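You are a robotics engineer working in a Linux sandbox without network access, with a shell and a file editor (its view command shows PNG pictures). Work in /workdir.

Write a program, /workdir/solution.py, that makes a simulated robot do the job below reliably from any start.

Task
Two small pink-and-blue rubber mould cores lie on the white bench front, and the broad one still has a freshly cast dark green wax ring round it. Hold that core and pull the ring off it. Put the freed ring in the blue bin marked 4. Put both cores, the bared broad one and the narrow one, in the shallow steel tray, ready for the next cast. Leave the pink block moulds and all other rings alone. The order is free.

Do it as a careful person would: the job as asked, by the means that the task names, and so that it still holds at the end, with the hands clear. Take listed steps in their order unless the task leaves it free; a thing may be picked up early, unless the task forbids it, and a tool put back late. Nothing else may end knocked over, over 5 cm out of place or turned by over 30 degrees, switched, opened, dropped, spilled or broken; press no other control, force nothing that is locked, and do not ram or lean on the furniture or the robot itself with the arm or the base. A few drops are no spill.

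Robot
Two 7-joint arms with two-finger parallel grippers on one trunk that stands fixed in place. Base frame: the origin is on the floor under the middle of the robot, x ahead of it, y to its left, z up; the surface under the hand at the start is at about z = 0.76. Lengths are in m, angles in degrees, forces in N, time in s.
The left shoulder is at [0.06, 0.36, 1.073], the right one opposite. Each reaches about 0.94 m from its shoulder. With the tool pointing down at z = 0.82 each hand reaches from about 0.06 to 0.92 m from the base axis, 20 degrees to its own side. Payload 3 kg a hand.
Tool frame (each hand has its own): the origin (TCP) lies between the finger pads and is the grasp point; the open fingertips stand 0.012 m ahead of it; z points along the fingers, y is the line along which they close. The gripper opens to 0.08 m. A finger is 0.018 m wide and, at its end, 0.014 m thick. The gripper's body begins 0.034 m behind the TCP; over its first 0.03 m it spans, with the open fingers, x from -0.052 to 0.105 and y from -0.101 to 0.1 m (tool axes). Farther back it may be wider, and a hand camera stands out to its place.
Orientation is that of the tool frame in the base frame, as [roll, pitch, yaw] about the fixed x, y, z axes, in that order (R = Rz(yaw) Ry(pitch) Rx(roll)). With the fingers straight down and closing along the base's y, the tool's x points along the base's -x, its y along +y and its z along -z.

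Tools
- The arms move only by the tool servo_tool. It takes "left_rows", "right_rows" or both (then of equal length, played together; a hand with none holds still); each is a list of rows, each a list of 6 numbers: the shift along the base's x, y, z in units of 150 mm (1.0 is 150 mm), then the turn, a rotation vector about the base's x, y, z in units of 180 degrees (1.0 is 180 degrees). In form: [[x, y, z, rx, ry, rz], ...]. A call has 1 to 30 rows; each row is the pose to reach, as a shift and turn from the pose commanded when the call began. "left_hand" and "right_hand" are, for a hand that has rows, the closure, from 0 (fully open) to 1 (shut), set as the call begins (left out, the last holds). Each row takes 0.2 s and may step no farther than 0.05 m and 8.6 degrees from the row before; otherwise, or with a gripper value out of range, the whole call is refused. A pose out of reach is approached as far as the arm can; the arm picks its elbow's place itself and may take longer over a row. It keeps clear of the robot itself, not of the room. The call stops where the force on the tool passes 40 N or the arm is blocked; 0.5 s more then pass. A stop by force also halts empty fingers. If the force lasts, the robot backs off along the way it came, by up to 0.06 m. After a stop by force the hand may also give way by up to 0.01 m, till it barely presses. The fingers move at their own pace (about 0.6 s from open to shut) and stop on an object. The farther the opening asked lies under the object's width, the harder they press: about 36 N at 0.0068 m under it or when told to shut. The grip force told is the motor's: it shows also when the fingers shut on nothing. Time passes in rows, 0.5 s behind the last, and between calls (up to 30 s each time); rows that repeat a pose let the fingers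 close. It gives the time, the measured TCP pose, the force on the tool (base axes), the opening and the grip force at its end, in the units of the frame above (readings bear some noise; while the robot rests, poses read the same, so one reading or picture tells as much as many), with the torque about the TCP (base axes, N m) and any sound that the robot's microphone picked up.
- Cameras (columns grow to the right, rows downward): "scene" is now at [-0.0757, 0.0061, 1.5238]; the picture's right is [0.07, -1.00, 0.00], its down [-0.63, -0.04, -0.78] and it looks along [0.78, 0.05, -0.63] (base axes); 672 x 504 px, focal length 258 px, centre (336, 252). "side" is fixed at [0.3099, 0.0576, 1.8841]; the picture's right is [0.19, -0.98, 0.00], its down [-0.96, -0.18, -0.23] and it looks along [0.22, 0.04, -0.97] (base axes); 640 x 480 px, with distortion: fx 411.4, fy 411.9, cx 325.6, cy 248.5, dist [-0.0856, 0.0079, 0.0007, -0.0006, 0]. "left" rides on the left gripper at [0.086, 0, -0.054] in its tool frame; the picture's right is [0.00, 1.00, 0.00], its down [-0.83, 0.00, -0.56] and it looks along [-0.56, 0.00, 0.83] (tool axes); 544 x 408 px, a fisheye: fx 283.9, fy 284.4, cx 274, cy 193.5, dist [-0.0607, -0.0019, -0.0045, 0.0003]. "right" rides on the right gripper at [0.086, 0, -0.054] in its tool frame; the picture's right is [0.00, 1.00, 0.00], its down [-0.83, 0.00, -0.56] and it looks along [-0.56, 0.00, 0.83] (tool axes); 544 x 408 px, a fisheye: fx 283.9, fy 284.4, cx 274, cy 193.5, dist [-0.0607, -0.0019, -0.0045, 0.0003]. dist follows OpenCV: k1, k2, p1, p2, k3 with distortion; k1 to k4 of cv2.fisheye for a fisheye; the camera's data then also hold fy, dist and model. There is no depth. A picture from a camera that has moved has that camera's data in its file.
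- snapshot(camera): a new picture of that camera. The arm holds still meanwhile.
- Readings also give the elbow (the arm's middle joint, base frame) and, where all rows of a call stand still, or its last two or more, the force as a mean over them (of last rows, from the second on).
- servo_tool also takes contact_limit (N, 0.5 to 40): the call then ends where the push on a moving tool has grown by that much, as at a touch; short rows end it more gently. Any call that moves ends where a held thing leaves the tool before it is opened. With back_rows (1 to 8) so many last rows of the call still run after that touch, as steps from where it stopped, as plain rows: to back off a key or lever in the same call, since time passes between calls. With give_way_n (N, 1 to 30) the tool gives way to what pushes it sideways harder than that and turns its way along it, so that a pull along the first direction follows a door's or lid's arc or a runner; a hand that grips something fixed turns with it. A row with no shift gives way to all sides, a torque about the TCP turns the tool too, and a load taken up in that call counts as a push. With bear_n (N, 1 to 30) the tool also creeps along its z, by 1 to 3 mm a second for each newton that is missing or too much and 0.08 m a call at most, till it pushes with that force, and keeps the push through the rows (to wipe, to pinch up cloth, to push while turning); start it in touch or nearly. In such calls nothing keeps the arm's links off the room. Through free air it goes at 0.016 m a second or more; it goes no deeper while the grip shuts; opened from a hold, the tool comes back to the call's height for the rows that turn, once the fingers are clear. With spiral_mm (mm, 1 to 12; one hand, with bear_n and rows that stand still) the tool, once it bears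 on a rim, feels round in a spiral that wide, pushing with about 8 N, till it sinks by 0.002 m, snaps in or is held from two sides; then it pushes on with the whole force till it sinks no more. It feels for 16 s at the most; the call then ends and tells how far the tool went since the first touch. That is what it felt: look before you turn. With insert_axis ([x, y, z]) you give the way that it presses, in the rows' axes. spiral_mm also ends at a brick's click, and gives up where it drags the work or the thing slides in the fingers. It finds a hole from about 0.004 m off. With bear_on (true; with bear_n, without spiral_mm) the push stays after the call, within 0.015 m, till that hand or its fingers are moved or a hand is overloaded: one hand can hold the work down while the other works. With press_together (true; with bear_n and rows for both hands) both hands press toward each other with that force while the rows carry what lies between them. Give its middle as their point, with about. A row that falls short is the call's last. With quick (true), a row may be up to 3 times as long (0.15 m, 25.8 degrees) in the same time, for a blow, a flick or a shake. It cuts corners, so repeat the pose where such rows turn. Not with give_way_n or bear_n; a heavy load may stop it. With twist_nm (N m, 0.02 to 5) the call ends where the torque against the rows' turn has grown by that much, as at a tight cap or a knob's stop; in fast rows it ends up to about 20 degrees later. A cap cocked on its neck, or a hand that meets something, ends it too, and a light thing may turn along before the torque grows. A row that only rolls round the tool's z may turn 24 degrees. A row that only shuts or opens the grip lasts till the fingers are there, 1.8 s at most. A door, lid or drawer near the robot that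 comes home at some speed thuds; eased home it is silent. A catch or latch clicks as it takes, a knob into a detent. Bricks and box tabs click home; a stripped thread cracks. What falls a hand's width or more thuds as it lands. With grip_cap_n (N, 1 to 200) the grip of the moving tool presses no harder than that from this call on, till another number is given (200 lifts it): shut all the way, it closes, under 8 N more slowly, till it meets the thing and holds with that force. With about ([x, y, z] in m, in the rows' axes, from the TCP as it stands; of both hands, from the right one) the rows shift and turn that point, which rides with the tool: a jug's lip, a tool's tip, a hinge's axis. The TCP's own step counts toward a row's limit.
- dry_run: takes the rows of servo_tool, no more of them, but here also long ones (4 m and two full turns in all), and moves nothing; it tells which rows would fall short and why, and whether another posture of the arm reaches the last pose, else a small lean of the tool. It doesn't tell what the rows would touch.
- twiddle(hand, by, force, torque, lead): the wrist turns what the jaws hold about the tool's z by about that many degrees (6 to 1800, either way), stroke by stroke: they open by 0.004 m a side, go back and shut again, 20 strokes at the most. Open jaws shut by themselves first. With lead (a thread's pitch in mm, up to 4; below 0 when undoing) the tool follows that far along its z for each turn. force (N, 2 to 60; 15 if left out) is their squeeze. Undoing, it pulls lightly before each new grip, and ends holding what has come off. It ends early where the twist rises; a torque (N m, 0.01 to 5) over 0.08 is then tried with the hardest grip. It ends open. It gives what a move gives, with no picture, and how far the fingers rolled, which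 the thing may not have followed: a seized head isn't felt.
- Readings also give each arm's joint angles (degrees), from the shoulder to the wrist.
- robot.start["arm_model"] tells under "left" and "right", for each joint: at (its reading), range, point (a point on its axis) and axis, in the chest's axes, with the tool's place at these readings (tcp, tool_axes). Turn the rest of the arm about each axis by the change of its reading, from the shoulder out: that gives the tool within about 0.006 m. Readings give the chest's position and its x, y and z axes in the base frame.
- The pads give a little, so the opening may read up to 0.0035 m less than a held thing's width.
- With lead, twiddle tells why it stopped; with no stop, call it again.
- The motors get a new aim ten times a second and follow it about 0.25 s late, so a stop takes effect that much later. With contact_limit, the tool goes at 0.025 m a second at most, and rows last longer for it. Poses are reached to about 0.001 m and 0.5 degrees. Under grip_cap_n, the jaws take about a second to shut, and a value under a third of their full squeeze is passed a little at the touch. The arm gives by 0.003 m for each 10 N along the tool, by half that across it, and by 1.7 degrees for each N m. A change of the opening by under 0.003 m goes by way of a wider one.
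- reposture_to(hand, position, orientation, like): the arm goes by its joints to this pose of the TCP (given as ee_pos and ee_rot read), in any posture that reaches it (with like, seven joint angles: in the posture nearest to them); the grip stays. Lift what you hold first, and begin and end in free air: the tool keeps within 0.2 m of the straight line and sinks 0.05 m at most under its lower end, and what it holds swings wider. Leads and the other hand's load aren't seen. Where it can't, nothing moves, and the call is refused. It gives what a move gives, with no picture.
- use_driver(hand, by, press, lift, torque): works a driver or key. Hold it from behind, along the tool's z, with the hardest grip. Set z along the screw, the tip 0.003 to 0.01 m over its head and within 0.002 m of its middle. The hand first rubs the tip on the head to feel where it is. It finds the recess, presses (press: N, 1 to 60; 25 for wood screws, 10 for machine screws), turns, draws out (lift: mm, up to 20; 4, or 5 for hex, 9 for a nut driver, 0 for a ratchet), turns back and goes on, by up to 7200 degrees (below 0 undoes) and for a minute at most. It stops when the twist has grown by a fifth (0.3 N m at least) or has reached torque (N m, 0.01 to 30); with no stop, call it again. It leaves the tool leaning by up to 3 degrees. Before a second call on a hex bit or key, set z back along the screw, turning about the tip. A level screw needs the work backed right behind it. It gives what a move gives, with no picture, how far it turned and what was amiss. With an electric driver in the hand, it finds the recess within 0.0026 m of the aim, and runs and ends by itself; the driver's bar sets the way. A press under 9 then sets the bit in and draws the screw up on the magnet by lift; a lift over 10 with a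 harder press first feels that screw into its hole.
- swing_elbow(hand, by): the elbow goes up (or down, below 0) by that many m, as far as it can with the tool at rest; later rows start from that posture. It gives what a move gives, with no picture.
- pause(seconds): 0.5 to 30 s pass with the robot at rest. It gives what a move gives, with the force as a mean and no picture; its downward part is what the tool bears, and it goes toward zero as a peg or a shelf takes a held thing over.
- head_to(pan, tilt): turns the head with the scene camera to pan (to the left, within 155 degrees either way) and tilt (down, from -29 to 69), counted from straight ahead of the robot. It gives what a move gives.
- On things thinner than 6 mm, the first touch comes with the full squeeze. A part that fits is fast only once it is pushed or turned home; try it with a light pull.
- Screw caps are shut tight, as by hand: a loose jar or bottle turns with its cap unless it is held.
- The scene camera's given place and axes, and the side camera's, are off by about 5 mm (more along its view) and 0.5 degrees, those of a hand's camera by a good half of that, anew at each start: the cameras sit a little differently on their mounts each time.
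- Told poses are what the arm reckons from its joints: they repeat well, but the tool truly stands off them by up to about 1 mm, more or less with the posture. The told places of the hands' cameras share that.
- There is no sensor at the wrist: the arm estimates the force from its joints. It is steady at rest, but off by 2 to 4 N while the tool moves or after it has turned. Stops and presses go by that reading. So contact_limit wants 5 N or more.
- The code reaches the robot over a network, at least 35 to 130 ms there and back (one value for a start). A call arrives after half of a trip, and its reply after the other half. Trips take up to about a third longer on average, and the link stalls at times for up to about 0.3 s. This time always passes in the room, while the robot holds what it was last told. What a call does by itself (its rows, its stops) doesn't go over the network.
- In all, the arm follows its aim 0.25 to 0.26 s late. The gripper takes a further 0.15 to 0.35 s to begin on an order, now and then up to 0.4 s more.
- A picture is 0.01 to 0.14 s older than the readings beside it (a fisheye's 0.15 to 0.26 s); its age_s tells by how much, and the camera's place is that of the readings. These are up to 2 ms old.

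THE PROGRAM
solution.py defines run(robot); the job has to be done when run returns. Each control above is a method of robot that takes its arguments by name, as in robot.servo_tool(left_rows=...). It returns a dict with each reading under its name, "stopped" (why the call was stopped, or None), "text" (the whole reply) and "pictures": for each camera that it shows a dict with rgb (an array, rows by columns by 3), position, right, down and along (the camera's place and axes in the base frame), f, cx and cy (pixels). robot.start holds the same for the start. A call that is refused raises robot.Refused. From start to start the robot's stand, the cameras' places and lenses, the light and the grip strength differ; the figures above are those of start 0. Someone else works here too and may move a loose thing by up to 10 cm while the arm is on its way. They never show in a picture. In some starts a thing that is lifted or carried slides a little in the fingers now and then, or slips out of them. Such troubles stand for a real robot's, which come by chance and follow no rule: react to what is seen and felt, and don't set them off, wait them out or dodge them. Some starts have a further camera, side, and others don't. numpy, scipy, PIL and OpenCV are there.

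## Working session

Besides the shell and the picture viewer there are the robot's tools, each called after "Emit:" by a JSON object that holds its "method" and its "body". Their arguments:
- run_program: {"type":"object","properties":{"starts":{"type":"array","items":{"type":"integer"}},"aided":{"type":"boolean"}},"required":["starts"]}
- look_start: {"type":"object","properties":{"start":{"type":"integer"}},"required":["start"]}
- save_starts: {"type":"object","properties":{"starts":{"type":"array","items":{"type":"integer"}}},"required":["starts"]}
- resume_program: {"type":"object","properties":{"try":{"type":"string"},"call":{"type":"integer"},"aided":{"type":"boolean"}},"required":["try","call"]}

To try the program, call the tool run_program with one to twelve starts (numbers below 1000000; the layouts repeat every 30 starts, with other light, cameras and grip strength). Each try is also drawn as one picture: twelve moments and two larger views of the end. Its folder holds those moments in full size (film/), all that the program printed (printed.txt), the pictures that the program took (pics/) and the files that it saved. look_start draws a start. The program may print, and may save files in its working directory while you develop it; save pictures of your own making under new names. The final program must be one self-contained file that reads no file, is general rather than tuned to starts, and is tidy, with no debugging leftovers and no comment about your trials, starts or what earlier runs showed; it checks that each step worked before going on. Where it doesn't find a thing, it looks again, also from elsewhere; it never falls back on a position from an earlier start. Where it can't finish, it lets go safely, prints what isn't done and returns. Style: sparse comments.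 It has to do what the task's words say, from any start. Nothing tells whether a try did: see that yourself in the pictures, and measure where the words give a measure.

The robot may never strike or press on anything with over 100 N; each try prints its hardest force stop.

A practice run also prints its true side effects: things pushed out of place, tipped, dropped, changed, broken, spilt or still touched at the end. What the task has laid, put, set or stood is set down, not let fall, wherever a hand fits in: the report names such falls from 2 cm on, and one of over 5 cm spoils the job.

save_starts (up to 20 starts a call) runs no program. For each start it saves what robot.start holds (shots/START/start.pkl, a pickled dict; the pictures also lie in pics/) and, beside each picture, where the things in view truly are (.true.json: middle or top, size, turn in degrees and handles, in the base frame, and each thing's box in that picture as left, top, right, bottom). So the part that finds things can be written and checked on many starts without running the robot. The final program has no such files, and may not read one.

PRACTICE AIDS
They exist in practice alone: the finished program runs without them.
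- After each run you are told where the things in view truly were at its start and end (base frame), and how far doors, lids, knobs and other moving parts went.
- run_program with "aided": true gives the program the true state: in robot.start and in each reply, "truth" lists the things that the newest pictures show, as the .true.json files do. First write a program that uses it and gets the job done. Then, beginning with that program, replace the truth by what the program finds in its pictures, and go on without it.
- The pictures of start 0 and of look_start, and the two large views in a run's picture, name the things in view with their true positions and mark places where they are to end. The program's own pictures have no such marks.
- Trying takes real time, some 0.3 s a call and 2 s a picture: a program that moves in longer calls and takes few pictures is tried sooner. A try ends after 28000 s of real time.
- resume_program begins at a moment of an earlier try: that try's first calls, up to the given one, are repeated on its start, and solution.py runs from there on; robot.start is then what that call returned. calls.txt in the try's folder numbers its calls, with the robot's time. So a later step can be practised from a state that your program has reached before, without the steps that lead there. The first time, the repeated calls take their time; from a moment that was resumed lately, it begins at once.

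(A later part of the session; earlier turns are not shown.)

```bash
cd /workdir && cat src/g_job.py
```

```text
# ---------------------------------------------------------------- the job

CARRY_Z = BENCH_Z + 0.125
LOOKOUTS = [np.array([x, y, BENCH_Z]) for x in (0.45, 0.33, 0.57) for y in (-0.05, 0.17, -0.25, 0.37)]
CREEP = 0.9 * MM
TRIES = 7


class Job:
    def __init__(self, robot):
        self.arms = Arms(robot)
        self.held = dict.fromkeys(SIDE)
        self.todo = ["narrow", "cast"]
        self.setbacks = dict.fromkeys(NAMES, 0)
        self.last_seen = dict.fromkeys(NAMES, LOOKOUTS[0])
        self.tray = self.bin = self.contents = None
        self.active, self.blocked = "right", []

    # -------- moving about

    def in_the_open(self, position, level):
        """The nearest place, at a level or higher, that leaves the hand room to turn before the shelf."""
        beside_shelf = self.bin is not None and position[2] < self.bin.foot[2] + 0.06
        farthest = self.bin.foot[0] - 0.235 if beside_shelf else np.inf
        return np.array([min(position[0], farthest), position[1], max(position[2], level)])

    def park(self, hand):
        home = np.array([0.33, 0.48 * SIDE[hand], 1.1])
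        position, axes = self.arms.pose(hand)
        if np.linalg.norm(position - home) < 0.02:
            return
        try:
            self.arms.move(hand, (self.in_the_open(position, CARRY_Z), axes), (home, DOWN))
        except Trouble:
            self.arms.unwind(hand, home)
        if self.arms.wound_up(hand):
            self.arms.unwind(hand, home)

    def make_way_for(self, hand):
        """Park the other hand, unless it waits with the bared core."""
        other = self.held[OTHER[hand]]
        if other is None or other.kind != "broad":
            self.park(OTHER[hand])
        self.active = hand

    def travel(self, hand, position, axes, **options):
        """Go to a pose by way of the carrying height."""
        self.make_way_for(hand)
        level = CARRY_Z if self.held[hand] else BENCH_Z + 0.09
        over = [(self.in_the_open(p, level), a) for p, a in (self.arms.pose(hand), (position, axes))
                if np.linalg.norm(self.in_the_open(p, level) - p) > 2 * MM]
        try:
            self.arms.move(hand, *over, (position, axes), **options)
        except Trouble:
            if self.arms.wound_up(hand):
                self.park(hand)
            raise
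        self.check_holds()

    def look_from(self, hand, position, axes):
        opening = None if self.held[hand] else WIDE_OPEN
        self.travel(hand, within_reach(hand, position, axes), axes, opening=opening)
        view = self.arms.look(hand)
        self.check_holds()
        return view

    def look_down(self, hand, point, offset):
        position = at_height(point, max(point[2], BENCH_Z)) + offset
        if self.bin is not None:
            position[0] = min(position[0], self.bin.foot[0] - 0.18)
        return self.look_from(hand, position, DOWN)

    def hand_for(self, point):
        return self.active if SIDE[self.active] * point[1] > -0.2 else OTHER[self.active]

    def check_holds(self):
        for hand, thing in self.held.items():
            if thing is not None and self.arms.width(hand) < EMPTY:
                self.held[hand] = None
                self.last_seen[thing.kind] = at_height(self.arms.pose(hand)[0], BENCH_Z)
                raise Trouble(f"the {NAMES[thing.kind]} slipped out of the {hand} hand")

    def refit_held(self, hand, views, kinds=None):
        """Look how the held thing now sits in the fingers."""
        position, axes = self.arms.pose(hand)
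        known = self.held[hand].out_of(position, axes)
        fingers = self.arms.fingers("left") + self.arms.fingers("right")
        patches = [Patch(view, known.position, among=fingers) for view in views]
        fits = []
        for kind in kinds or [known.kind]:
            seat = known.axes @ RING_SEAT * ((kind == "ring") - (known.kind == "ring"))
            guess = Thing(kind, known.position + seat - position, known.axes)
            swung = [guess.out_of(position, turn(axes[:, 1], angle)) for angle in range(-40, 41, 10)]
            # One view tells little of the depth, so the known pose then counts for more.
            fits.append(fit(swung[4], patches, PINCHED / (4 if len(views) == 1 else 1), (position, axes)))
            if fits[-1].match < (0.72 if len(views) == 1 else 0.8):
                fits += [fit(start, patches, 2 * PINCHED, (position, axes))
                         for start in (swung[4], best_of(swung, patches, 2.5)[0])]
        thing = best_of(fits, patches)[0]
        note('held', hand, tell(thing), '| in hand', tell(thing.into(position, axes)), [round(f.match, 2) for f in fits])  # dev
        if thing.match > 0.6:
            self.held[hand] = thing.into(position, axes)
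        return thing

    # -------- finding things

    def survey(self):
        tilted, views = turn(Y, 10) @ DOWN, []
        for hand in ("left", "right"):
            pictures = []
            for y in (0.19, 0.04):
                self.travel(hand, np.array([0.42, y * SIDE[hand], BENCH_Z + 0.15]), tilted, opening=WIDE_OPEN)
                pictures.append(self.arms.picture(hand))
            self.arms.mounts[hand] = camera_mount(pictures)
            note('mount', hand, self.arms.mounts[hand], *[camera_mount([p]) for p in pictures])  # dev
            views += [View(picture, tilted @ self.arms.mounts[hand]) for picture in pictures]
        for view in views:
            found = find_tray(view, view.origin + 0.1 * X, 0.16)
            if found is not None and found.score > 0.72:
                self.tray = found
                break
        self.contents = self.find_bin("right")

    def find_bin(self, hand):
        """Read the labels along the shelf; gives the wax that lies in bin 4."""
        forward = turn(Y, -25) @ DOWN
        for x, y in itertools.product((0.5, 0.55), (-0.02, 0.1, -0.12, 0.24)):
            first = self.look_from(hand, np.array([x, y, 1.06]), forward)
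            for rough in labels_with(4, first):
                bearing = turn(Z, heading(rough - first.origin))
                views, found = [first], None
                for aside in (0.06, -0.04):
                    view = self.look_from(hand, at_height(rough + bearing @ (-0.31, aside, 0), 1.05), bearing @ forward)
                    views.append(view)
                    for label in labels_with(4, view):
                        if apart(label, rough) < 0.08:
                            found = fit_bin(views, label)
                            note('bin', found.foot, heading(found.axes[:, 0]), found.score)  # dev
                if found is not None and found.score > 0.4:
                    views.append(self.look_into(hand, found))
                    found = refit_bin(views, found)
                    note('bin', found.foot, heading(found.axes[:, 0]), found.score, refit_bin(views[-1:], found).score)  # dev
                    if found.score > 0.45:
                        self.bin = found
                        return bin_contents(views[-1], found)
        raise NotFound("bin 4 was not found")

    def look_into(self, hand, found):
        return self.look_from(hand, found.at([-0.06, 0.04 * SIDE[hand], 0.2]), found.axes @ turn(Y, -20) @ DOWN)

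    def bin_in_place(self, view):
        again = refit_bin([view], self.bin)
        note('bin again', again.foot, heading(again.axes[:, 0]), again.score, apart(again.foot, self.bin.foot))  # dev
        return again.score > 0.3 and apart(again.foot, self.bin.foot) < 8 * MM

    def find_tray(self, hand):
        """Look at the tray from straight above it; gives that view."""
        known = [] if self.tray is None else [self.tray.foot]
        for place in known + sorted(LOOKOUTS, key=lambda p: apart(p, LOOKOUTS[1])):
            if SIDE[hand] * place[1] < -0.36:
                continue
            for _ in range(3):
                view = self.look_down(hand, place, (0.01, 0, 0.14))
                found = find_tray(view, place, 0.16)
                if found is None or found.score < 0.6:
                    break
                unmoved = any(apart(found.foot, foot) < 8 * MM for foot in known)
                if apart(found.foot, place) < 0.04 and found.score > (0.64 if unmoved else 0.74):
                    self.tray = found
                    return view
                place = found.foot
        raise NotFound("the tray was not found")

    def inspect(self, hand, point, kind):
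        """The things that lie at a point, and the two close views that show them."""
        views, lines = [], []
        for aside in (0.04, -0.04):
            view = self.look_down(hand, at_height(point, BENCH_Z), (0.025, aside, 0.09))
            near = min(sightings(view, kind), key=lambda p: apart(p, point), default=None)
            views.append(view)
            if near is not None and apart(near, point) < 0.035:
                lines.append((view, near))
        if not lines:
            return [], views
        point, leeway = lines[0][1], LYING
        if len(lines) == 2:
            crossed = crossing([(v.origin, unit(p - v.origin)) for v, p in lines])
            point, leeway = crossed if crossed[2] > BENCH_Z - 5 * MM else point, LYING_ANYWHERE
        things = things_at([view for view, _ in lines], point, ["ring"] if kind == "ring" else CORES, leeway)
        note('inspect', len(lines), point, *map(tell, things))  # dev
        return [thing for thing in things if thing.bottom() > BENCH_Z - 9 * MM], views

    def search(self, kind):
        """Find a loose thing, first where it was last seen; gives it with the close views."""
        last, checked, met = self.last_seen[kind], [], set()
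        # A ring that lies far off is one of the others.
        radius = 0.35 if kind == "ring" else 1.0
        for place in [last] + sorted((p for p in LOOKOUTS if apart(p, last) < radius), key=partial(apart, last)):
            view = self.look_down(self.hand_for(place), at_height(place, BENCH_Z), (-0.02, 0, 0.125))
            for point in sorted(sightings(view, kind), key=partial(apart, last)):
                if apart(point, place) > 0.2 or apart(point, last) > radius or any(apart(point, p) < 0.02 for p in checked):
                    continue
                glance = identify([view], point, ["ring"] if kind == "ring" else CORES, LYING)
                note('glance', tell(glance))  # dev
                alone = glance.match > 0.9 and apart(glance.position, point) < 7 * MM
                if glance.match < 0.3 or alone and (glance.kind == "narrow") != (kind == "narrow"):
                    continue
                checked.append(point)
                things, views = self.inspect(self.hand_for(point), point, kind)
                for thing in things:
                    self.last_seen[thing.kind] = thing.position
                    met.add(thing.kind)
                    if thing.kind == kind:
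                        return thing, views
        if kind == "cast" and "broad" in met or kind == "broad" and "cast" in met and "ring" in self.todo:
            self.plan(ring_is_off=kind == "cast")
        raise NotFound(f"the {NAMES[kind]} was not found")

    def floor_under(self, thing):
        if self.tray is not None and self.tray.margin(thing.position, TRAY_HALF) > 0:
            level = BENCH_Z + TRAY_FLOOR
        else:
            level = BENCH_Z
        return level if abs(thing.bottom() - level) < 4 * MM else thing.bottom()

    def obstacles(self, views, around):
        groups = [mould_points(views, around)]
        for core in sightings(views[-1], "broad"):
            if apart(core, around) > 0.02:
                groups.append(core + np.array(list(itertools.product((-8, 8), (-8, 8), (0, 5)))) * MM)
        if self.tray is not None:
            rim = [(x, y) for t in np.linspace(-1, 1, 25) for s in (-1, 1) for x, y in ((s, t), (t, s))]
            groups.append(self.tray.at([(*(p * TRAY_HALF), TRAY_RIM) for p in np.array(rim)]))
        if self.bin is not None:
            groups.append(shelf_front(self.bin))
        return np.vstack(groups)

    # -------- the steps

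    def fetch(self, kind):
        if kind == "cast" and self.bin is None:
            self.contents = self.find_bin(self.active)
        if kind == "ring" and apart(self.last_seen[kind], self.bin.foot) < 0.16 and self.ring_in_bin(self.active):
            return
        thing, views = self.search(kind)
        floor, obstacles = self.floor_under(thing), self.obstacles(views, thing.position)
        thing = fit(replace(thing, position=thing.position + (floor - thing.bottom()) * Z),
                    [Patch(view, thing.position) for view in views], LYING)
        if toppled(thing):
            self.tip_over(self.active, thing, obstacles)
            raise Trouble(f"the {NAMES[kind]} stood upright and was laid flat")
        for hand, position, axes, opening in grasps(thing, floor, obstacles, self.active, self.blocked)[:16]:
            self.make_way_for(hand)
            if self.arms.reaches(hand, (position - APPROACH * axes[:, 2], axes), (position, axes)):
                return self.pick_up(hand, thing, position, axes, opening, floor)
        raise OutOfReach(f"no hand can get at the {NAMES[kind]}")

    def pick_up(self, hand, thing, position, axes, opening, floor):
        kind = thing.kind
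        self.blocked.append((position, axes))
        self.travel(hand, position - APPROACH * axes[:, 2], axes, opening=opening)
        self.blocked.pop()
        for back in (0.022, 0.002):
            again = fit(thing, [Patch(self.arms.look(hand), thing.position, among=self.arms.fingers(hand))], LYING)
            note('again', tell(again))  # dev
            if again.match < 0.7 or apart(again.position, thing.position) > 5 * MM or (again.axes * thing.axes).sum() < 2.95:
                raise Trouble(f"the {NAMES[kind]} is no longer where it was")
            position, thing = position + at_height(again.position - thing.position, 0), again
            if self.arms.feel(hand, position - back * axes[:, 2]) and self.arms.pose(hand)[0][2] > position[2] + 5 * MM:
                self.blocked.append((position, axes))
                raise Trouble(f"the hand met something beside the {NAMES[kind]}")
        # A ring is so flat that the fingertips have to feel for what it lies on.
        if self.arms.feel(hand, position - 6 * MM * Z * (kind == "ring"), CREEP):
            self.arms.shift(hand, 0.7 * MM * Z)
        self.arms.grip(hand, 0)
        held = thing.into(*self.arms.pose(hand))
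        self.held[hand] = replace(held, position=held.position * (1, 0, 1))
        self.check_holds()
        stuck = self.arms.feel(hand, position - 0.03 * axes[:, 2], 5 * MM, force=15)
        self.check_holds()
        if stuck:
            self.let_go(hand)
            raise Trouble(f"the {NAMES[kind]} did not come up")
        if self.refit_held(hand, [self.arms.look(hand)]).match < 0.4:
            self.set_down(hand, position, axes, floor)
            raise Trouble(f"the {NAMES[kind]} was badly gripped")

    def tip_over(self, hand, thing, obstacles):
        """Nudge the top of an upright thing sideways with the shut fingers."""
        points = thing.points()
        top = points[points[:, 2].argmax()]
        position = at_height(top, top[2] + 3 * MM)
        across = unit(at_height(thing.axes[:, 0 if thing.kind == "ring" else 2], 0))
        axes = turn(Z, wrap(heading(across) - 90, 180)) @ DOWN
        push = max((across, -across), key=lambda way: clearance(obstacles, position - 0.032 * way, axes, 0))
        self.travel(hand, position - 0.032 * push + 0.02 * Z, axes, opening=0)
        if not self.arms.feel(hand, position - 0.032 * push):
            self.arms.feel(hand, position + 0.015 * push)

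    def set_down(self, hand, position, axes, floor):
        """Lower the held thing till it rests on a level, let go and rise."""
        self.travel(hand, at_height(position, floor + 0.06), axes)
        self.refit_held(hand, [self.arms.look(hand)])
        self.check_holds()
        thing = self.held[hand].out_of(np.zeros(3), axes)
        height = floor + max(-thing.bottom(), tip_drop(axes))
        if not self.arms.feel(hand, at_height(position, height + 7 * MM)):
            self.arms.feel(hand, at_height(position, max(height - 3 * MM, floor + tip_drop(axes) + MM)), CREEP)
        self.check_holds()
        if self.arms.pose(hand)[0][2] > height + 9 * MM:
            raise Trouble(f"the {NAMES[thing.kind]} met something on the way down")
        self.let_go(hand)
        self.arms.shift(hand, 0.04 * Z, step=0.015)

    def let_go(self, hand):
        thing, self.held[hand] = self.held[hand].out_of(*self.arms.pose(hand)), None
        self.last_seen[thing.kind] = thing.position
        self.arms.grip(hand, self.arms.width(hand) + RELEASE)

    def pull_ring(self, holder):
        if fit_to_pull(holder, self.held[holder]):
            self.present(holder)
            try:
                if self.take_sprue(holder):
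                    self.draw_off(holder)
            finally:
                self.part_hands(holder)
        if "cast" in self.todo:
            for hand in filter(self.held.get, SIDE):
                self.lay_in_tray(hand)
            raise Trouble("the ring is not off yet; the core needs a new grip")

    def present(self, holder):
        """Hold the core level over the bench, its sprue slanting up toward the other hand."""
        side, (position, axes) = SIDE[holder], self.arms.pose(holder)
        meeting = np.clip(position + (0.02, 0.04 * side, 1), (0.4, -0.14, 0), (0.5, 0.14, BENCH_Z + 0.15))
        length = DOWN @ self.held[holder].axes[:, 0]
        pitch = np.degrees(np.arcsin(length[2])) * np.sign(length[0])
        self.travel(holder, at_height(position, meeting[2]), axes)
        self.travel(holder, meeting, turn(X, -57 * side) @ turn(Y, np.clip(pitch, -12, 12)) @ DOWN)

    def take_sprue(self, holder):
        """Bring the other hand to the sprue's knob, aiming anew on the way, and pinch it."""
        puller = OTHER[holder]
        cast = self.held[holder].out_of(*self.arms.pose(holder))
        position, axes = sprue_grasp(cast, self.arms.pose(holder)[1])
        self.arms.move(puller, (position - 0.15 * axes[:, 2], axes), opening=30 * MM)
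        for back in (0.06, 0.025, 0, 0, 0):
            self.arms.move(puller, (position - back * axes[:, 2], axes), step=0.01 + back / 3)
            cast = self.refit_held(holder, [self.arms.look(holder), self.arms.look(puller)])
            self.check_holds()
            if cast.match < 0.65 or not fit_to_pull(holder, self.held[holder]):
                break
            aimed, (position, axes) = position, sprue_grasp(cast, self.arms.pose(holder)[1])
            if back == 0 and np.linalg.norm(position - aimed) < 2.5 * MM:
                self.arms.move(puller, (position, axes))
                self.arms.grip(puller, 0)
                return 1.5 * MM < self.arms.width(puller) < 8 * MM
        return False

    def draw_off(self, holder):
        """Draw the pinched ring over the core's blue end and see what each hand then holds."""
        puller = OTHER[holder]
        cast = self.held[holder].out_of(*self.arms.pose(holder))
        position, axes = self.arms.pose(puller)
        ring = Thing("ring", cast.at(RING_SEAT), cast.axes).into(position, axes)
        clear = position + 0.024 * cast.axes[:, 0]
        for goal, step in ((clear, 3 * MM), (clear - 0.04 * axes[:, 2], 0.02)):
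            attempt(self.arms.move, puller, (goal, axes), step=step)
        view = self.arms.look(puller)
        self.last_seen.update(dict.fromkeys(("ring", "broad", "cast"), at_height(cast.position, BENCH_Z)))
        if self.arms.width(puller) > EMPTY:
            self.held[puller] = ring
        if self.arms.width(holder) < EMPTY:
            self.held[holder] = None
        if all(self.held.values()):
            self.held[holder] = replace(self.held[holder], kind="broad")
            self.refit_held(puller, [view])
        elif self.held[puller]:
            self.refit_held(puller, [view], ["ring", "cast"])
        elif self.held[holder]:
            self.refit_held(holder, [view], ["broad", "cast"])
        if any(thing and thing.kind != "cast" for thing in self.held.values()):
            self.plan(ring_is_off=True)

    def part_hands(self, holder):
        puller = OTHER[holder]
        if not self.held[puller]:
            self.arms.grip(puller, 30 * MM)
            attempt(self.arms.shift, puller, -0.05 * self.arms.pose(puller)[1][:, 2])
        attempt(self.arms.shift, holder, 0.06 * SIDE[holder] * Y)
        self.arms.unwind(puller, at_height(self.arms.pose(puller)[0] + 0.03 * SIDE[puller] * Y, BENCH_Z + 0.2))

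    def bin_ring(self, hand):
        view = self.look_from(hand, self.bin.at([-0.17, 0, 0.115]), self.bin.axes @ turn(Y, -30) @ DOWN)
        if not self.bin_in_place(view):
            self.contents = self.find_bin(hand)
            raise Trouble("bin 4 was no longer where it had been")
        self.refit_held(hand, [view])
        for position, axes, nudge in bin_places(self.bin, self.held[hand], self.arms.width(hand), self.contents):
            above = position + 0.04 * Z
            before = above - 0.07 * self.bin.axes[:, 0]
            if self.arms.reaches(hand, (before, axes), (above, axes), (position, axes)):
                break
        else:
            raise Trouble("bin 4 is out of reach")
        self.arms.move(hand, (before + 0.01 * Z, axes), step=0.02)
        self.check_holds()
        try:
            if not (self.arms.feel(hand, above) or self.arms.feel(hand, position + 6 * MM * Z)):
                self.arms.feel(hand, position - 2 * MM * Z, CREEP)
            self.check_holds()
            if np.linalg.norm(self.arms.pose(hand)[0] - position) > 0.015:
                raise Trouble("the hand met something in the bin")
            self.let_go(hand)
            self.arms.feel(hand, self.arms.pose(hand)[0] + nudge)
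        finally:
            here = self.arms.pose(hand)[0]
            self.arms.move(hand, (at_height(here, above[2]), axes), (before + 0.02 * Z, axes), step=0.015)
        if not self.ring_in_bin(hand):
            raise Trouble("the ring does not show in the bin")

    def ring_in_bin(self, hand):
        view = self.look_into(hand, self.bin)
        now = bin_contents(view, self.bin) if self.bin_in_place(view) else self.find_bin(hand)
        new = [p for p in now if not len(self.contents) or np.linalg.norm(self.contents - p, axis=1).min() > 5 * MM]
        note('new wax', len(new), len(now), len(self.contents), np.mean(new, 0) if new else '')  # dev
        self.arms.move(hand, (self.bin.at([-0.22, 0, 0.17]), DOWN))
        if 12 <= len(new) <= 300:
            self.todo.remove("ring")
        return "ring" not in self.todo

    def lay_in_tray(self, hand):
        view = self.find_tray(hand)
        taken = [p for p in sightings(view, "broad") if self.tray.margin(p, TRAY_HALF) > 0]
        width, obstacles = self.arms.width(hand), self.obstacles([view], self.tray.foot)
        for position, axes in tray_places(self.tray, hand, self.held[hand], width, taken, obstacles)[:12]:
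            if self.arms.reaches(hand, (position, axes)):
                return self.set_down(hand, position, axes, BENCH_Z + TRAY_FLOOR)
        raise Trouble("the tray is out of reach")

    def tray_core(self, hand):
        kind = self.held[hand].kind
        self.lay_in_tray(hand)
        self.todo.remove(kind)
        self.check_tray(hand)

    def check_tray(self, hand):
        view = self.find_tray(hand)
        cores = [identify([view], p, CORES[1:], LYING) for p in sightings(view, "broad", BENCH_Z + TRAY_FLOOR)
                 if self.tray.margin(p, TRAY_HALF) > 0]
        note('in tray', *[tell(core) for core in cores])  # dev
        inside = [c.kind for c in cores if c.match > 0.6 and self.tray.margin(c.points(), TRAY_HALF) > 0]
        laid = [kind for kind in CORES[1:] if kind not in self.todo and (kind == "narrow" or "cast" not in self.todo)]
        if len(inside) < len(laid):
            self.todo += [kind for kind in laid if kind not in inside]
            raise Trouble("a core does not show in the tray")

    # -------- the order of work

    def plan(self, ring_is_off):
        self.todo = (["ring", "broad"] if ring_is_off else ["cast"]) + [kind for kind in self.todo if kind == "narrow"]

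    def next_step(self):
        """The kind to work on and the call that does so; what is held comes first."""
        steps = {"ring": self.bin_ring, "broad": self.tray_core, "narrow": self.tray_core, "cast": self.pull_ring}
        in_hand = {thing.kind: hand for hand, thing in self.held.items() if thing}
        for kind, step in steps.items():
            if kind in in_hand and self.setbacks[kind] < TRIES:
                return kind, partial(step, in_hand[kind])
        for kind in reversed(steps):
            if kind in in_hand:
                return kind, partial(self.give_up, in_hand[kind])
        for kind in self.todo:
            if self.setbacks[kind] < TRIES:
                return kind, partial(self.fetch, kind)
        return None, None

    def give_up(self, hand):
        """Lay a thing that cannot be put away on the bench, where the broad core was taken from."""
        if self.setbacks[self.held[hand].kind] < TRIES + 3:
            self.set_down(hand, self.last_seen["cast"], DOWN, BENCH_Z)
        else:
            self.arms.feel(hand, at_height(self.arms.pose(hand)[0], BENCH_Z + TIP + 2 * MM))
            self.let_go(hand)

    def work(self):
        attempt(self.survey)
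        for _ in range(8 * TRIES):
            kind, step = self.next_step()
            if step is None:
                return
            note('STEP', kind, step.func.__name__, *step.args)  # dev
            try:
                self.check_holds()
                step()
            except Trouble as trouble:
                print(f"Setback: {trouble}.")
                self.setbacks[kind] += trouble.weight


def run(robot):
    job = Job(robot)
    job.work()
    for hand in SIDE:
        attempt(job.park, hand)
    left = {"cast": "the ring is still on the broad core, and neither is put away", "ring": "the ring is not in bin 4",
            "broad": "the broad core is not in the tray", "narrow": "the narrow core is not in the tray"}
    print("Not done: " + "; ".join(left[kind] for kind in job.todo) + "." if job.todo else "Done.")
```

```bash
cd /workdir && cat src/d_places.py && grep -n "new wax" -B6 -A3 runs/021_start227/log.txt | cut -c1-200; ls runs/021_start227 runs/021_start227/pics | head -60
```

```text
# ---------------------------------------------------------------- the tray and the bin

TRAY_HALF = np.array([53.0, 78.0]) * MM
TRAY_RIM, TRAY_FLOOR = 16 * MM, 3 * MM
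BIN_LABEL = np.array([91.0, -1.0, 81.0]) * MM
BIN_INSIDE = np.array([88.0, 57.0]) * MM
BIN_FLOOR = 4 * MM
LABEL_AREA = 46 * MM * 19.5 * MM
DIGITS = {
    0: [[(2, -16), (-6, -10), (-9, 6), (-2, 15), (6, 8), (9, -8), (2, -16)]],
    1: [[(2.5, -15), (-2.5, 15)]],
    2: [[(-5, -12), (3, -15), (8, -8), (3, 1), (-9, 12), (8, 12)]],
    3: [[(-5, -13), (4, -16), (8, -9), (-1, -2), (7, 5), (1, 15), (-9, 12)]],
    4: [[(1.5, -17), (-7, -5), (-8.5, 1), (-4, 4), (7, 3)], [(9, -7), (7, 4), (4, 15)]],
    5: [[(9, -16), (-2, -15), (-4, -6), (5, 1), (6, 9), (-3, 16), (-11, 12)]],
    6: [[(6, -16), (-5, -6), (-9, 8), (-2, 15), (7, 8), (3, -1), (-7, 3)]],
    7: [[(-7, -15), (9, -15), (-4, 15)]],
    8: [[(2, -16), (-5, -10), (6, 7), (-2, 15), (-9, 8), (8, -10), (2, -16)]],
    9: [[(3.6, 0.6), (-3, 2.4), (-9, -1), (-5, -13), (4, -17), (7.4, -11), (0, 15)]],
}


@dataclass
class Vessel:
    """The tray or a bin: the middle of its foot and its axes. A bin's x runs from its open front to its back."""
    foot: np.ndarray
    axes: np.ndarray
    score: float

    def at(self, local):
        return self.foot + np.asarray(local) @ self.axes.T

    def local(self, points):
        return (points - self.foot) @ self.axes

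    def margin(self, points, half):
        """How far the outermost of the points lies inside the walls."""
        return float((half - np.abs(self.local(points)[..., :2])).min())


def edge_strength(view, starts, ends, blur=1.0):
    """How clearly each straight edge shows in a view, from 0 to 1; edges out of the picture give 0."""
    t = np.linspace(0.08, 0.92, 14)[:, None]
    points = starts[..., None, :] * (1 - t) + ends[..., None, :] * t
    along = np.gradient(view.project(points), axis=-2)
    along /= np.linalg.norm(along, axis=-1, keepdims=True) + 1e-9
    slope = view.sample(view.slopes(blur), points)
    across = np.abs(slope[..., 0] * along[..., 1] - slope[..., 1] * along[..., 0])
    clear = np.maximum(across - np.abs((slope * along).sum(-1)), 0)
    return (clear / (clear + 0.04)).mean(-1)


def placed(points, poses):
    """Points moved by each of the level poses (x, y, z, yaw)."""
    poses = np.atleast_2d(poses)
    turns = Rotation.from_euler("z", poses[:, 3:], degrees=True).as_matrix()
    return poses[:, None, :3] + np.einsum("nij,kj->nki", turns, points)


def find_tray(view, around, radius):
    """The steel tray: a colourless rectangle of its size with all four rims showing."""
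    corners = np.array([[-1, -1, 0], [1, -1, 0], [1, 1, 0], [-1, 1, 0]]) * np.append(TRAY_HALF, 0)

    def score(poses, blur):
        sides = np.max([edge_strength(view, c, np.roll(c, -1, 1), blur)
                        for c in (placed(corners + np.sign(corners) * grow * MM, poses) for grow in (-2, 0, 2))], 0)
        return np.prod(sides, 1) ** 0.25

    steps = np.arange(-radius, radius, 6 * MM)
    spots = np.array([(around[0] + x, around[1] + y, BENCH_Z + TRAY_RIM) for x in steps for y in steps])
    picture = view.balanced
    grey = (np.ptp(picture, axis=2) < 0.2 * picture.max(2)) & (picture.max(2) > 45)
    plain = (grey | (view.smooth.min(2) > 220)).astype(np.float32)
    inner = np.array([(x, y, 0) for x in (-0.03, 0, 0.03) for y in (-0.03, 0, 0.03)])
    spots = spots[view.sample(plain, spots[:, None] + inner).mean(1) > 0.85]
    if not len(spots):
        return None
    rough = []
    for yaw in range(-90, 90, 5):
        poses = np.column_stack([spots, np.full(len(spots), yaw)])
        outline = placed(corners, poses)
        scores = np.prod(edge_strength(view, outline, np.roll(outline, -1, 1), 2.5), 1)
        rough.append((scores.max(), poses[scores.argmax()]))
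    rough.sort(key=lambda r: -r[0])
    pose, cost = min((polish(lambda p: -score([p[0], p[1], start[2], p[2]], 1.0)[0], start[[0, 1, 3]],
                             [3 * MM, 3 * MM, 2], 120) for _, start in rough[:6]), key=lambda r: r[1])
    note('tray', pose, -cost)  # dev
    return Vessel(at_height(pose, BENCH_Z), turn(Z, wrap(pose[2], 180)), -cost)


def find_labels(view):
    """Pale rectangles stuck on blue, each as (rough place, upright picture of its face)."""
    r, _, b = np.moveaxis(view.balanced, 2, 0)
    blueness = cv2.GaussianBlur(excess(b, r), (0, 0), 0.7)
    taken = []
    for level in (0.12, 0.06, 0.2):
        holes = ndimage.binary_fill_holes(blueness > level) & (blueness <= level)
        for pixels in blobs(ndimage.binary_opening(ndimage.binary_fill_holes(holes), np.ones((3, 3))), 120):
            if len(pixels) > 6000 or any(np.linalg.norm(pixels.mean(0) - p) < 8 for p in taken):
                continue
            ray = view.rays(pixels.mean(0))
            middle, facing = view.origin + ray, unit(at_height(ray, 0))
            right = np.cross(facing, Z)
            spread = view.on_plane(pixels, middle @ facing, facing) - middle
            u = spread @ right
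            shear = np.polyfit(u, spread[:, 2], 1)[0]
            v = spread[:, 2] - shear * u
            width, height = u.std() * 12 ** 0.5, v.std() * 12 ** 0.5
            filled = np.mean((np.abs(u) < 0.53 * width) & (np.abs(v) < 0.55 * height))
            if 1.4 * height < width < 3 * height and filled > 0.93:
                taken.append(pixels.mean(0))
                u, v = np.meshgrid(np.linspace(-0.5, 0.5, 92) * width, np.linspace(0.5, -0.5, 42) * height)
                face = middle + u[..., None] * right + (v + shear * u)[..., None] * Z
                place = view.origin + ray * np.sqrt(LABEL_AREA / (width * height))
                yield place, view.sample(view.rgb[..., :2].mean(2), face)


def read_digit(face):
    """The single digit that a label's face matches best, and the match from 0 to 1."""
    ink = np.ascontiguousarray(-face[4:-4, 16:-16], np.float32)
    best = (0.0, None)
    for digit, wide, tall in itertools.product(DIGITS, (0.9, 1.1), (0.92, 1.05)):
        sheet = np.zeros((44, 72), np.uint8)
        strokes = [((np.array(s) * (wide, tall) + (36, 22)) * 16).astype(np.int32) for s in DIGITS[digit]]
        cv2.polylines(sheet, strokes, False, 255, 2, cv2.LINE_AA, 4)
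        for blur in (1.5, 2.5, 4.0):
            drawn = cv2.GaussianBlur(sheet.astype(np.float32), (0, 0), blur)
            match = float(cv2.matchTemplate(drawn, ink, cv2.TM_CCOEFF_NORMED).max())
            if match > best[0]:
                best = (match, digit)
    return best[1], best[0]


def labels_with(digit, view):
    """Rough places of the labels that bear a digit, the best match first."""
    read = [(*read_digit(face), place) for place, face in find_labels(view)]
    return [place for d, match, place in sorted(read, key=lambda r: -r[1]) if d == digit and match > 0.85]


def bin_edges():
    edges = [((94, -58, 103), (94, 58, 103)), ((-94, -58, 32), (-94, 58, 32)), ((-97, -64, 0), (-97, 64, 0)),
             ((91, -55, 4), (91, 55, 4))]
    for side in (-1, 1):
        for y in (59.5 * side, 67.5 * side):
            edges += [((-94, y, 32), (-39, y, 101)), ((-39, y, 102), (93, y, 103))]
        edges += [((91, -24, 81 + 10 * side), (91, 22, 81 + 10 * side)),
                  ((91, 23 * side - 1, 71), (91, 23 * side - 1, 91)),
                  ((-96, 67 * side, 0), (-94, 67 * side, 32)), ((0, 59 * side, 4), (91, 59 * side, 4))]
    return np.array(edges, float).swapaxes(0, 1) * MM


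def bin_score(views, poses, blur=1.0):
    """How clearly the edges of a bin show, for level poses of its label."""
    starts, ends = bin_edges() - BIN_LABEL
    return np.mean([edge_strength(v, placed(starts, poses), placed(ends, poses), blur) for v in views], (0, 2))


def refit_bin(views, rough):
    start = np.append(rough.at(BIN_LABEL), heading(rough.axes[:, 0]))
    for blur in (2.0, 1.0):
        start, cost = polish(lambda pose: -bin_score(views, pose, blur)[0], start, [2 * MM, MM, MM, 0.7], 120)
    axes = turn(Z, start[3])
    return Vessel(start[:3] - axes @ BIN_LABEL, axes, -cost)


def fit_bin(views, label):
    """The open-fronted bin that has this label, as placed by the last view, inside its back wall."""
    sight = unit(label - views[-1].origin)
    poses = np.array([(*(label + sight * d * MM), yaw) for d in range(-72, 40, 4) for yaw in range(-45, 46)])
    rough = [Vessel(pose[:3] - turn(Z, pose[3]) @ BIN_LABEL, turn(Z, pose[3]), 0.0)
             for pose in poses[np.argsort(-bin_score(views, poses, 2.5))[:4]]]
    return max((refit_bin(views, guess) for guess in rough), key=lambda found: found.score)


def bin_contents(view, found):
    """The points of a bin's floor that a view shows covered with wax."""
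    x, y = np.meshgrid(np.arange(-86, 60, 2), np.arange(-54, 55, 2))
    floor = np.column_stack([x.ravel(), y.ravel(), np.full(x.size, 8)]) * MM
    r, _, b = view.sample(view.balanced, found.at(floor)).T
    return floor[(excess(r, b) > -0.2) & (b < 0.68 * np.percentile(b, 70))]


def shelf_front(found):
    """Points along the edge of the shelf that a bin stands on, and along the row of bins."""
    profile = ((-126, -20), (-126, 0), (-110, 34), (-80, 70), (-50, 104))
    return found.foot + np.array([(x, y, z) for x, z in profile for y in range(-400, 401, 15)]) * MM


def bin_walls():
    """Points on the upper edges of a bin and of its neighbours, and on the shelf before them."""
    profile = np.vstack([np.linspace((-97, 33), (-40, 104), 16), np.linspace((-40, 104), (40, 104), 8)])
    sides = [(x, side * y, z) for x, z in profile for side in (-1, 1) for y in (58, 70, 90)]
    fronts = [(x, y, z) for y in range(-160, 161, 10) for x, z in ((-97, 34), (-89, 34), (-110, 0), (-125, 0), (-140, 0))]
    return np.array(sides + fronts) * MM


269-  #236 servo l 11 t 320.8 [0.8057, -0.0423, 0.9137] [-152, 38, -154] F [-0.2, 1.2, 0.2] w 0.0133 0.0174 q [38, 54, -15, 79, -22, 5, 71] 
270-      T freshly cast wax ring [0.81, -0.056, 0.868] -177.0 177 [0.861, 0.875]
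271-  #237 servo l 10 t 323.4 [0.7321, -0.0588, 0.9753] [-152, 38, -154] F [-1.0, 1.0, 0.6] w 0.0133 0.0174 q [50, 39, -23, 96, -28, 5, 80] 
272-  #238 servo l 6 t 325.2 [0.8095, -0.0015, 1.0594] [-180, 20, 170] F [-0.9, 0.0, 1.6] w 0.08 0.0174 q [22, 48, 8, 54, -14, 60, 22] 
273-  #240 snap left
274-bin again [ 0.8781 -0.0597  0.8611] -9.5492 0.5306 0.0008
275:new wax 14 358 779 [-0.059  -0.0287  0.008 ]
276-  #241 servo l 5 t 328.1 [0.6616, -0.0221, 1.029] [-180, 0, 180] F [-1.1, 1.4, 3.4] w 0.08 0.0174 q [24, 32, 11, 80, -6, 69, 36] 
277-STEP broad tray_core right
278-  #242 servo l 18 t 332.3 [0.3303, 0.4799, 1.0996] [180, 0, -180] F [-2.8, 1.4, 0.8] w 0.08 0.0174 q [-5, -51, -16, 156, -13, 74, -12] 
runs/021_start227:
calls.txt
film
film.png
log.txt
p004.pkl
p007.pkl
p011.pkl
p014.pkl
p017.pkl
p020.pkl
p023.pkl
p026.pkl
p029.pkl
p032.pkl
p035.pkl
p039.pkl
p042.pkl
p048.pkl
p051.pkl
p058.pkl
p061.pkl
p064.pkl
p068.pkl
p071.pkl
p077.pkl
p080.pkl
p088.pkl
p091.pkl
p095.pkl
p098.pkl
p101.pkl
p104.pkl
p107.pkl
p110.pkl
p113.pkl
p116.pkl
p119.pkl
p122.pkl
p125.pkl
p129.pkl
p132.pkl
p138.pkl
p141.pkl
p145.pkl
p152.pkl
p155.pkl
p158.pkl
p161.pkl
p165.pkl
p168.pkl
p174.pkl
p180.pkl
p182.pkl
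p185.pkl
p187.pkl
p190.pkl
p192.pkl
p198.pkl
p229.pkl
```

```bash
cd /workdir && grep -n "^bin" runs/021_start227/log.txt | head; grep -n "^bin" -B2 runs/021_start227/log.txt | cut -c1-170 | head -30; cat pm.py; ls runs/021_start227 | tail -12
```

```text
25:bin [ 0.8801 -0.0603  0.859 ] -9.765 0.603
28:bin [ 0.88  -0.06   0.859] -9.8013 0.5872
31:bin [ 0.879  -0.0597  0.8595] -9.6556 0.5857 0.6065
122:bin [ 0.8803 -0.0605  0.8585] -9.7114 0.6085
125:bin [ 0.8799 -0.06    0.8588] -9.7706 0.5885
128:bin [ 0.8789 -0.0599  0.8592] -9.8135 0.5817 0.5939
255:bin again [ 0.8779 -0.0594  0.8594] -9.639 0.395 0.001
274:bin again [ 0.8781 -0.0597  0.8611] -9.5492 0.5306 0.0008
23-  #18 servo r 8 t 34.1 [0.7401, 0.0067, 1.0502] [180, 25, 174] F [1.9, -0.8, -0.4] w 0.08 0.08 q [21, 32, 13, 82, -29, 49, 52] 
24-  #20 snap right
25:bin [ 0.8801 -0.0603  0.859 ] -9.765 0.603
26-  #21 servo r 4 t 38.6 [0.73, -0.0926, 1.0506] [-180, 25, 174] F [2.1, -1.1, -0.3] w 0.08 0.08 q [13, 22, 12, 99, -26, 40, 46] 
27-  #23 snap right
28:bin [ 0.88  -0.06   0.859] -9.8013 0.5872
29-  #24 servo r 4 t 43.5 [0.8142, -0.0886, 1.059] [180, 20, 170] F [2.5, -0.1, -0.2] w 0.08 0.08 q [14, 40, 12, 67, -21, 58, 40] 
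30-  #26 snap right
31:bin [ 0.879  -0.0597  0.8595] -9.6556 0.5857 0.6065
--
120-  #102 servo r 7 t 162.8 [0.7223, 0.0085, 1.0499] [-180, 25, 174] F [0.9, -1.0, 1.9] w 0.08 0.08 q [7, 33, 31, 86, -41, 52, 60] 
121-  #104 snap right
122:bin [ 0.8803 -0.0605  0.8585] -9.7114 0.6085
123-  #105 servo r 4 t 166.7 [0.7127, -0.092, 1.0501] [180, 25, 174] F [-0.8, -0.8, 0.3] w 0.08 0.08 q [-4, 22, 32, 102, -36, 41, 53] 
124-  #107 snap right
125:bin [ 0.8799 -0.06    0.8588] -9.7706 0.5885
126-  #108 servo r 4 t 171.5 [0.8137, -0.0895, 1.0587] [-180, 20, 171] F [0.4, 0.7, 0.6] w 0.08 0.08 q [2, 43, 30, 66, -36, 61, 46] 
127-  #110 snap right
128:bin [ 0.8789 -0.0599  0.8592] -9.8135 0.5817 0.5939
--
253-  #227 servo l 2 t 301.2 [0.7115, -0.0309, 0.9736] [180, 30, 170] F [0.1, 0.7, -1.4] w 0.0043 0.0174 q [33, 32, -2, 97, -24, 25, 42] 
254-  #229 snap left
255:bin again [ 0.8779 -0.0594  0.8594] -9.639 0.395 0.001
--
272-  #238 servo l 6 t 325.2 [0.8095, -0.0015, 1.0594] [-180, 20, 170] F [-0.9, 0.0, 1.6] w 0.08 0.0174 q [22, 48, 8, 54, -14, 60, 22] 
273-  #240 snap left
274:bin again [ 0.8781 -0.0597  0.8611] -9.5492 0.5306 0.0008
import sys,pickle,numpy as np,cv2
from PIL import Image
out,cols=sys.argv[1],int(sys.argv[2])
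ims=[]
for a in sys.argv[3:]:
    d,n=a.split(':')
    for k in n.split(','):
        o=pickle.load(open(f'/workdir/runs/{d}/p{int(k):03d}.pkl','rb'))
        im=np.ascontiguousarray(list(o['pictures'].values())[0]['rgb']).astype(np.uint8).copy()
        cv2.putText(im,f'{d}:{k}',(5,15),0,0.5,(255,255,0),1)
        ims.append(im)
while len(ims)%cols: ims.append(np.zeros_like(ims[0]))
Image.fromarray(np.vstack([np.hstack(ims[i:i+cols]) for i in range(0,len(ims),cols)])).save(out)
p187.pkl
p190.pkl
p192.pkl
p198.pkl
p229.pkl
p240.pkl
p245.pkl
p249.pkl
p256.pkl
pics
printed.txt
solution.py
```

```bash
cd /workdir && python3 pm.py v/a.png 3 021_start227:26,110,240
```

```text
(no output)
```

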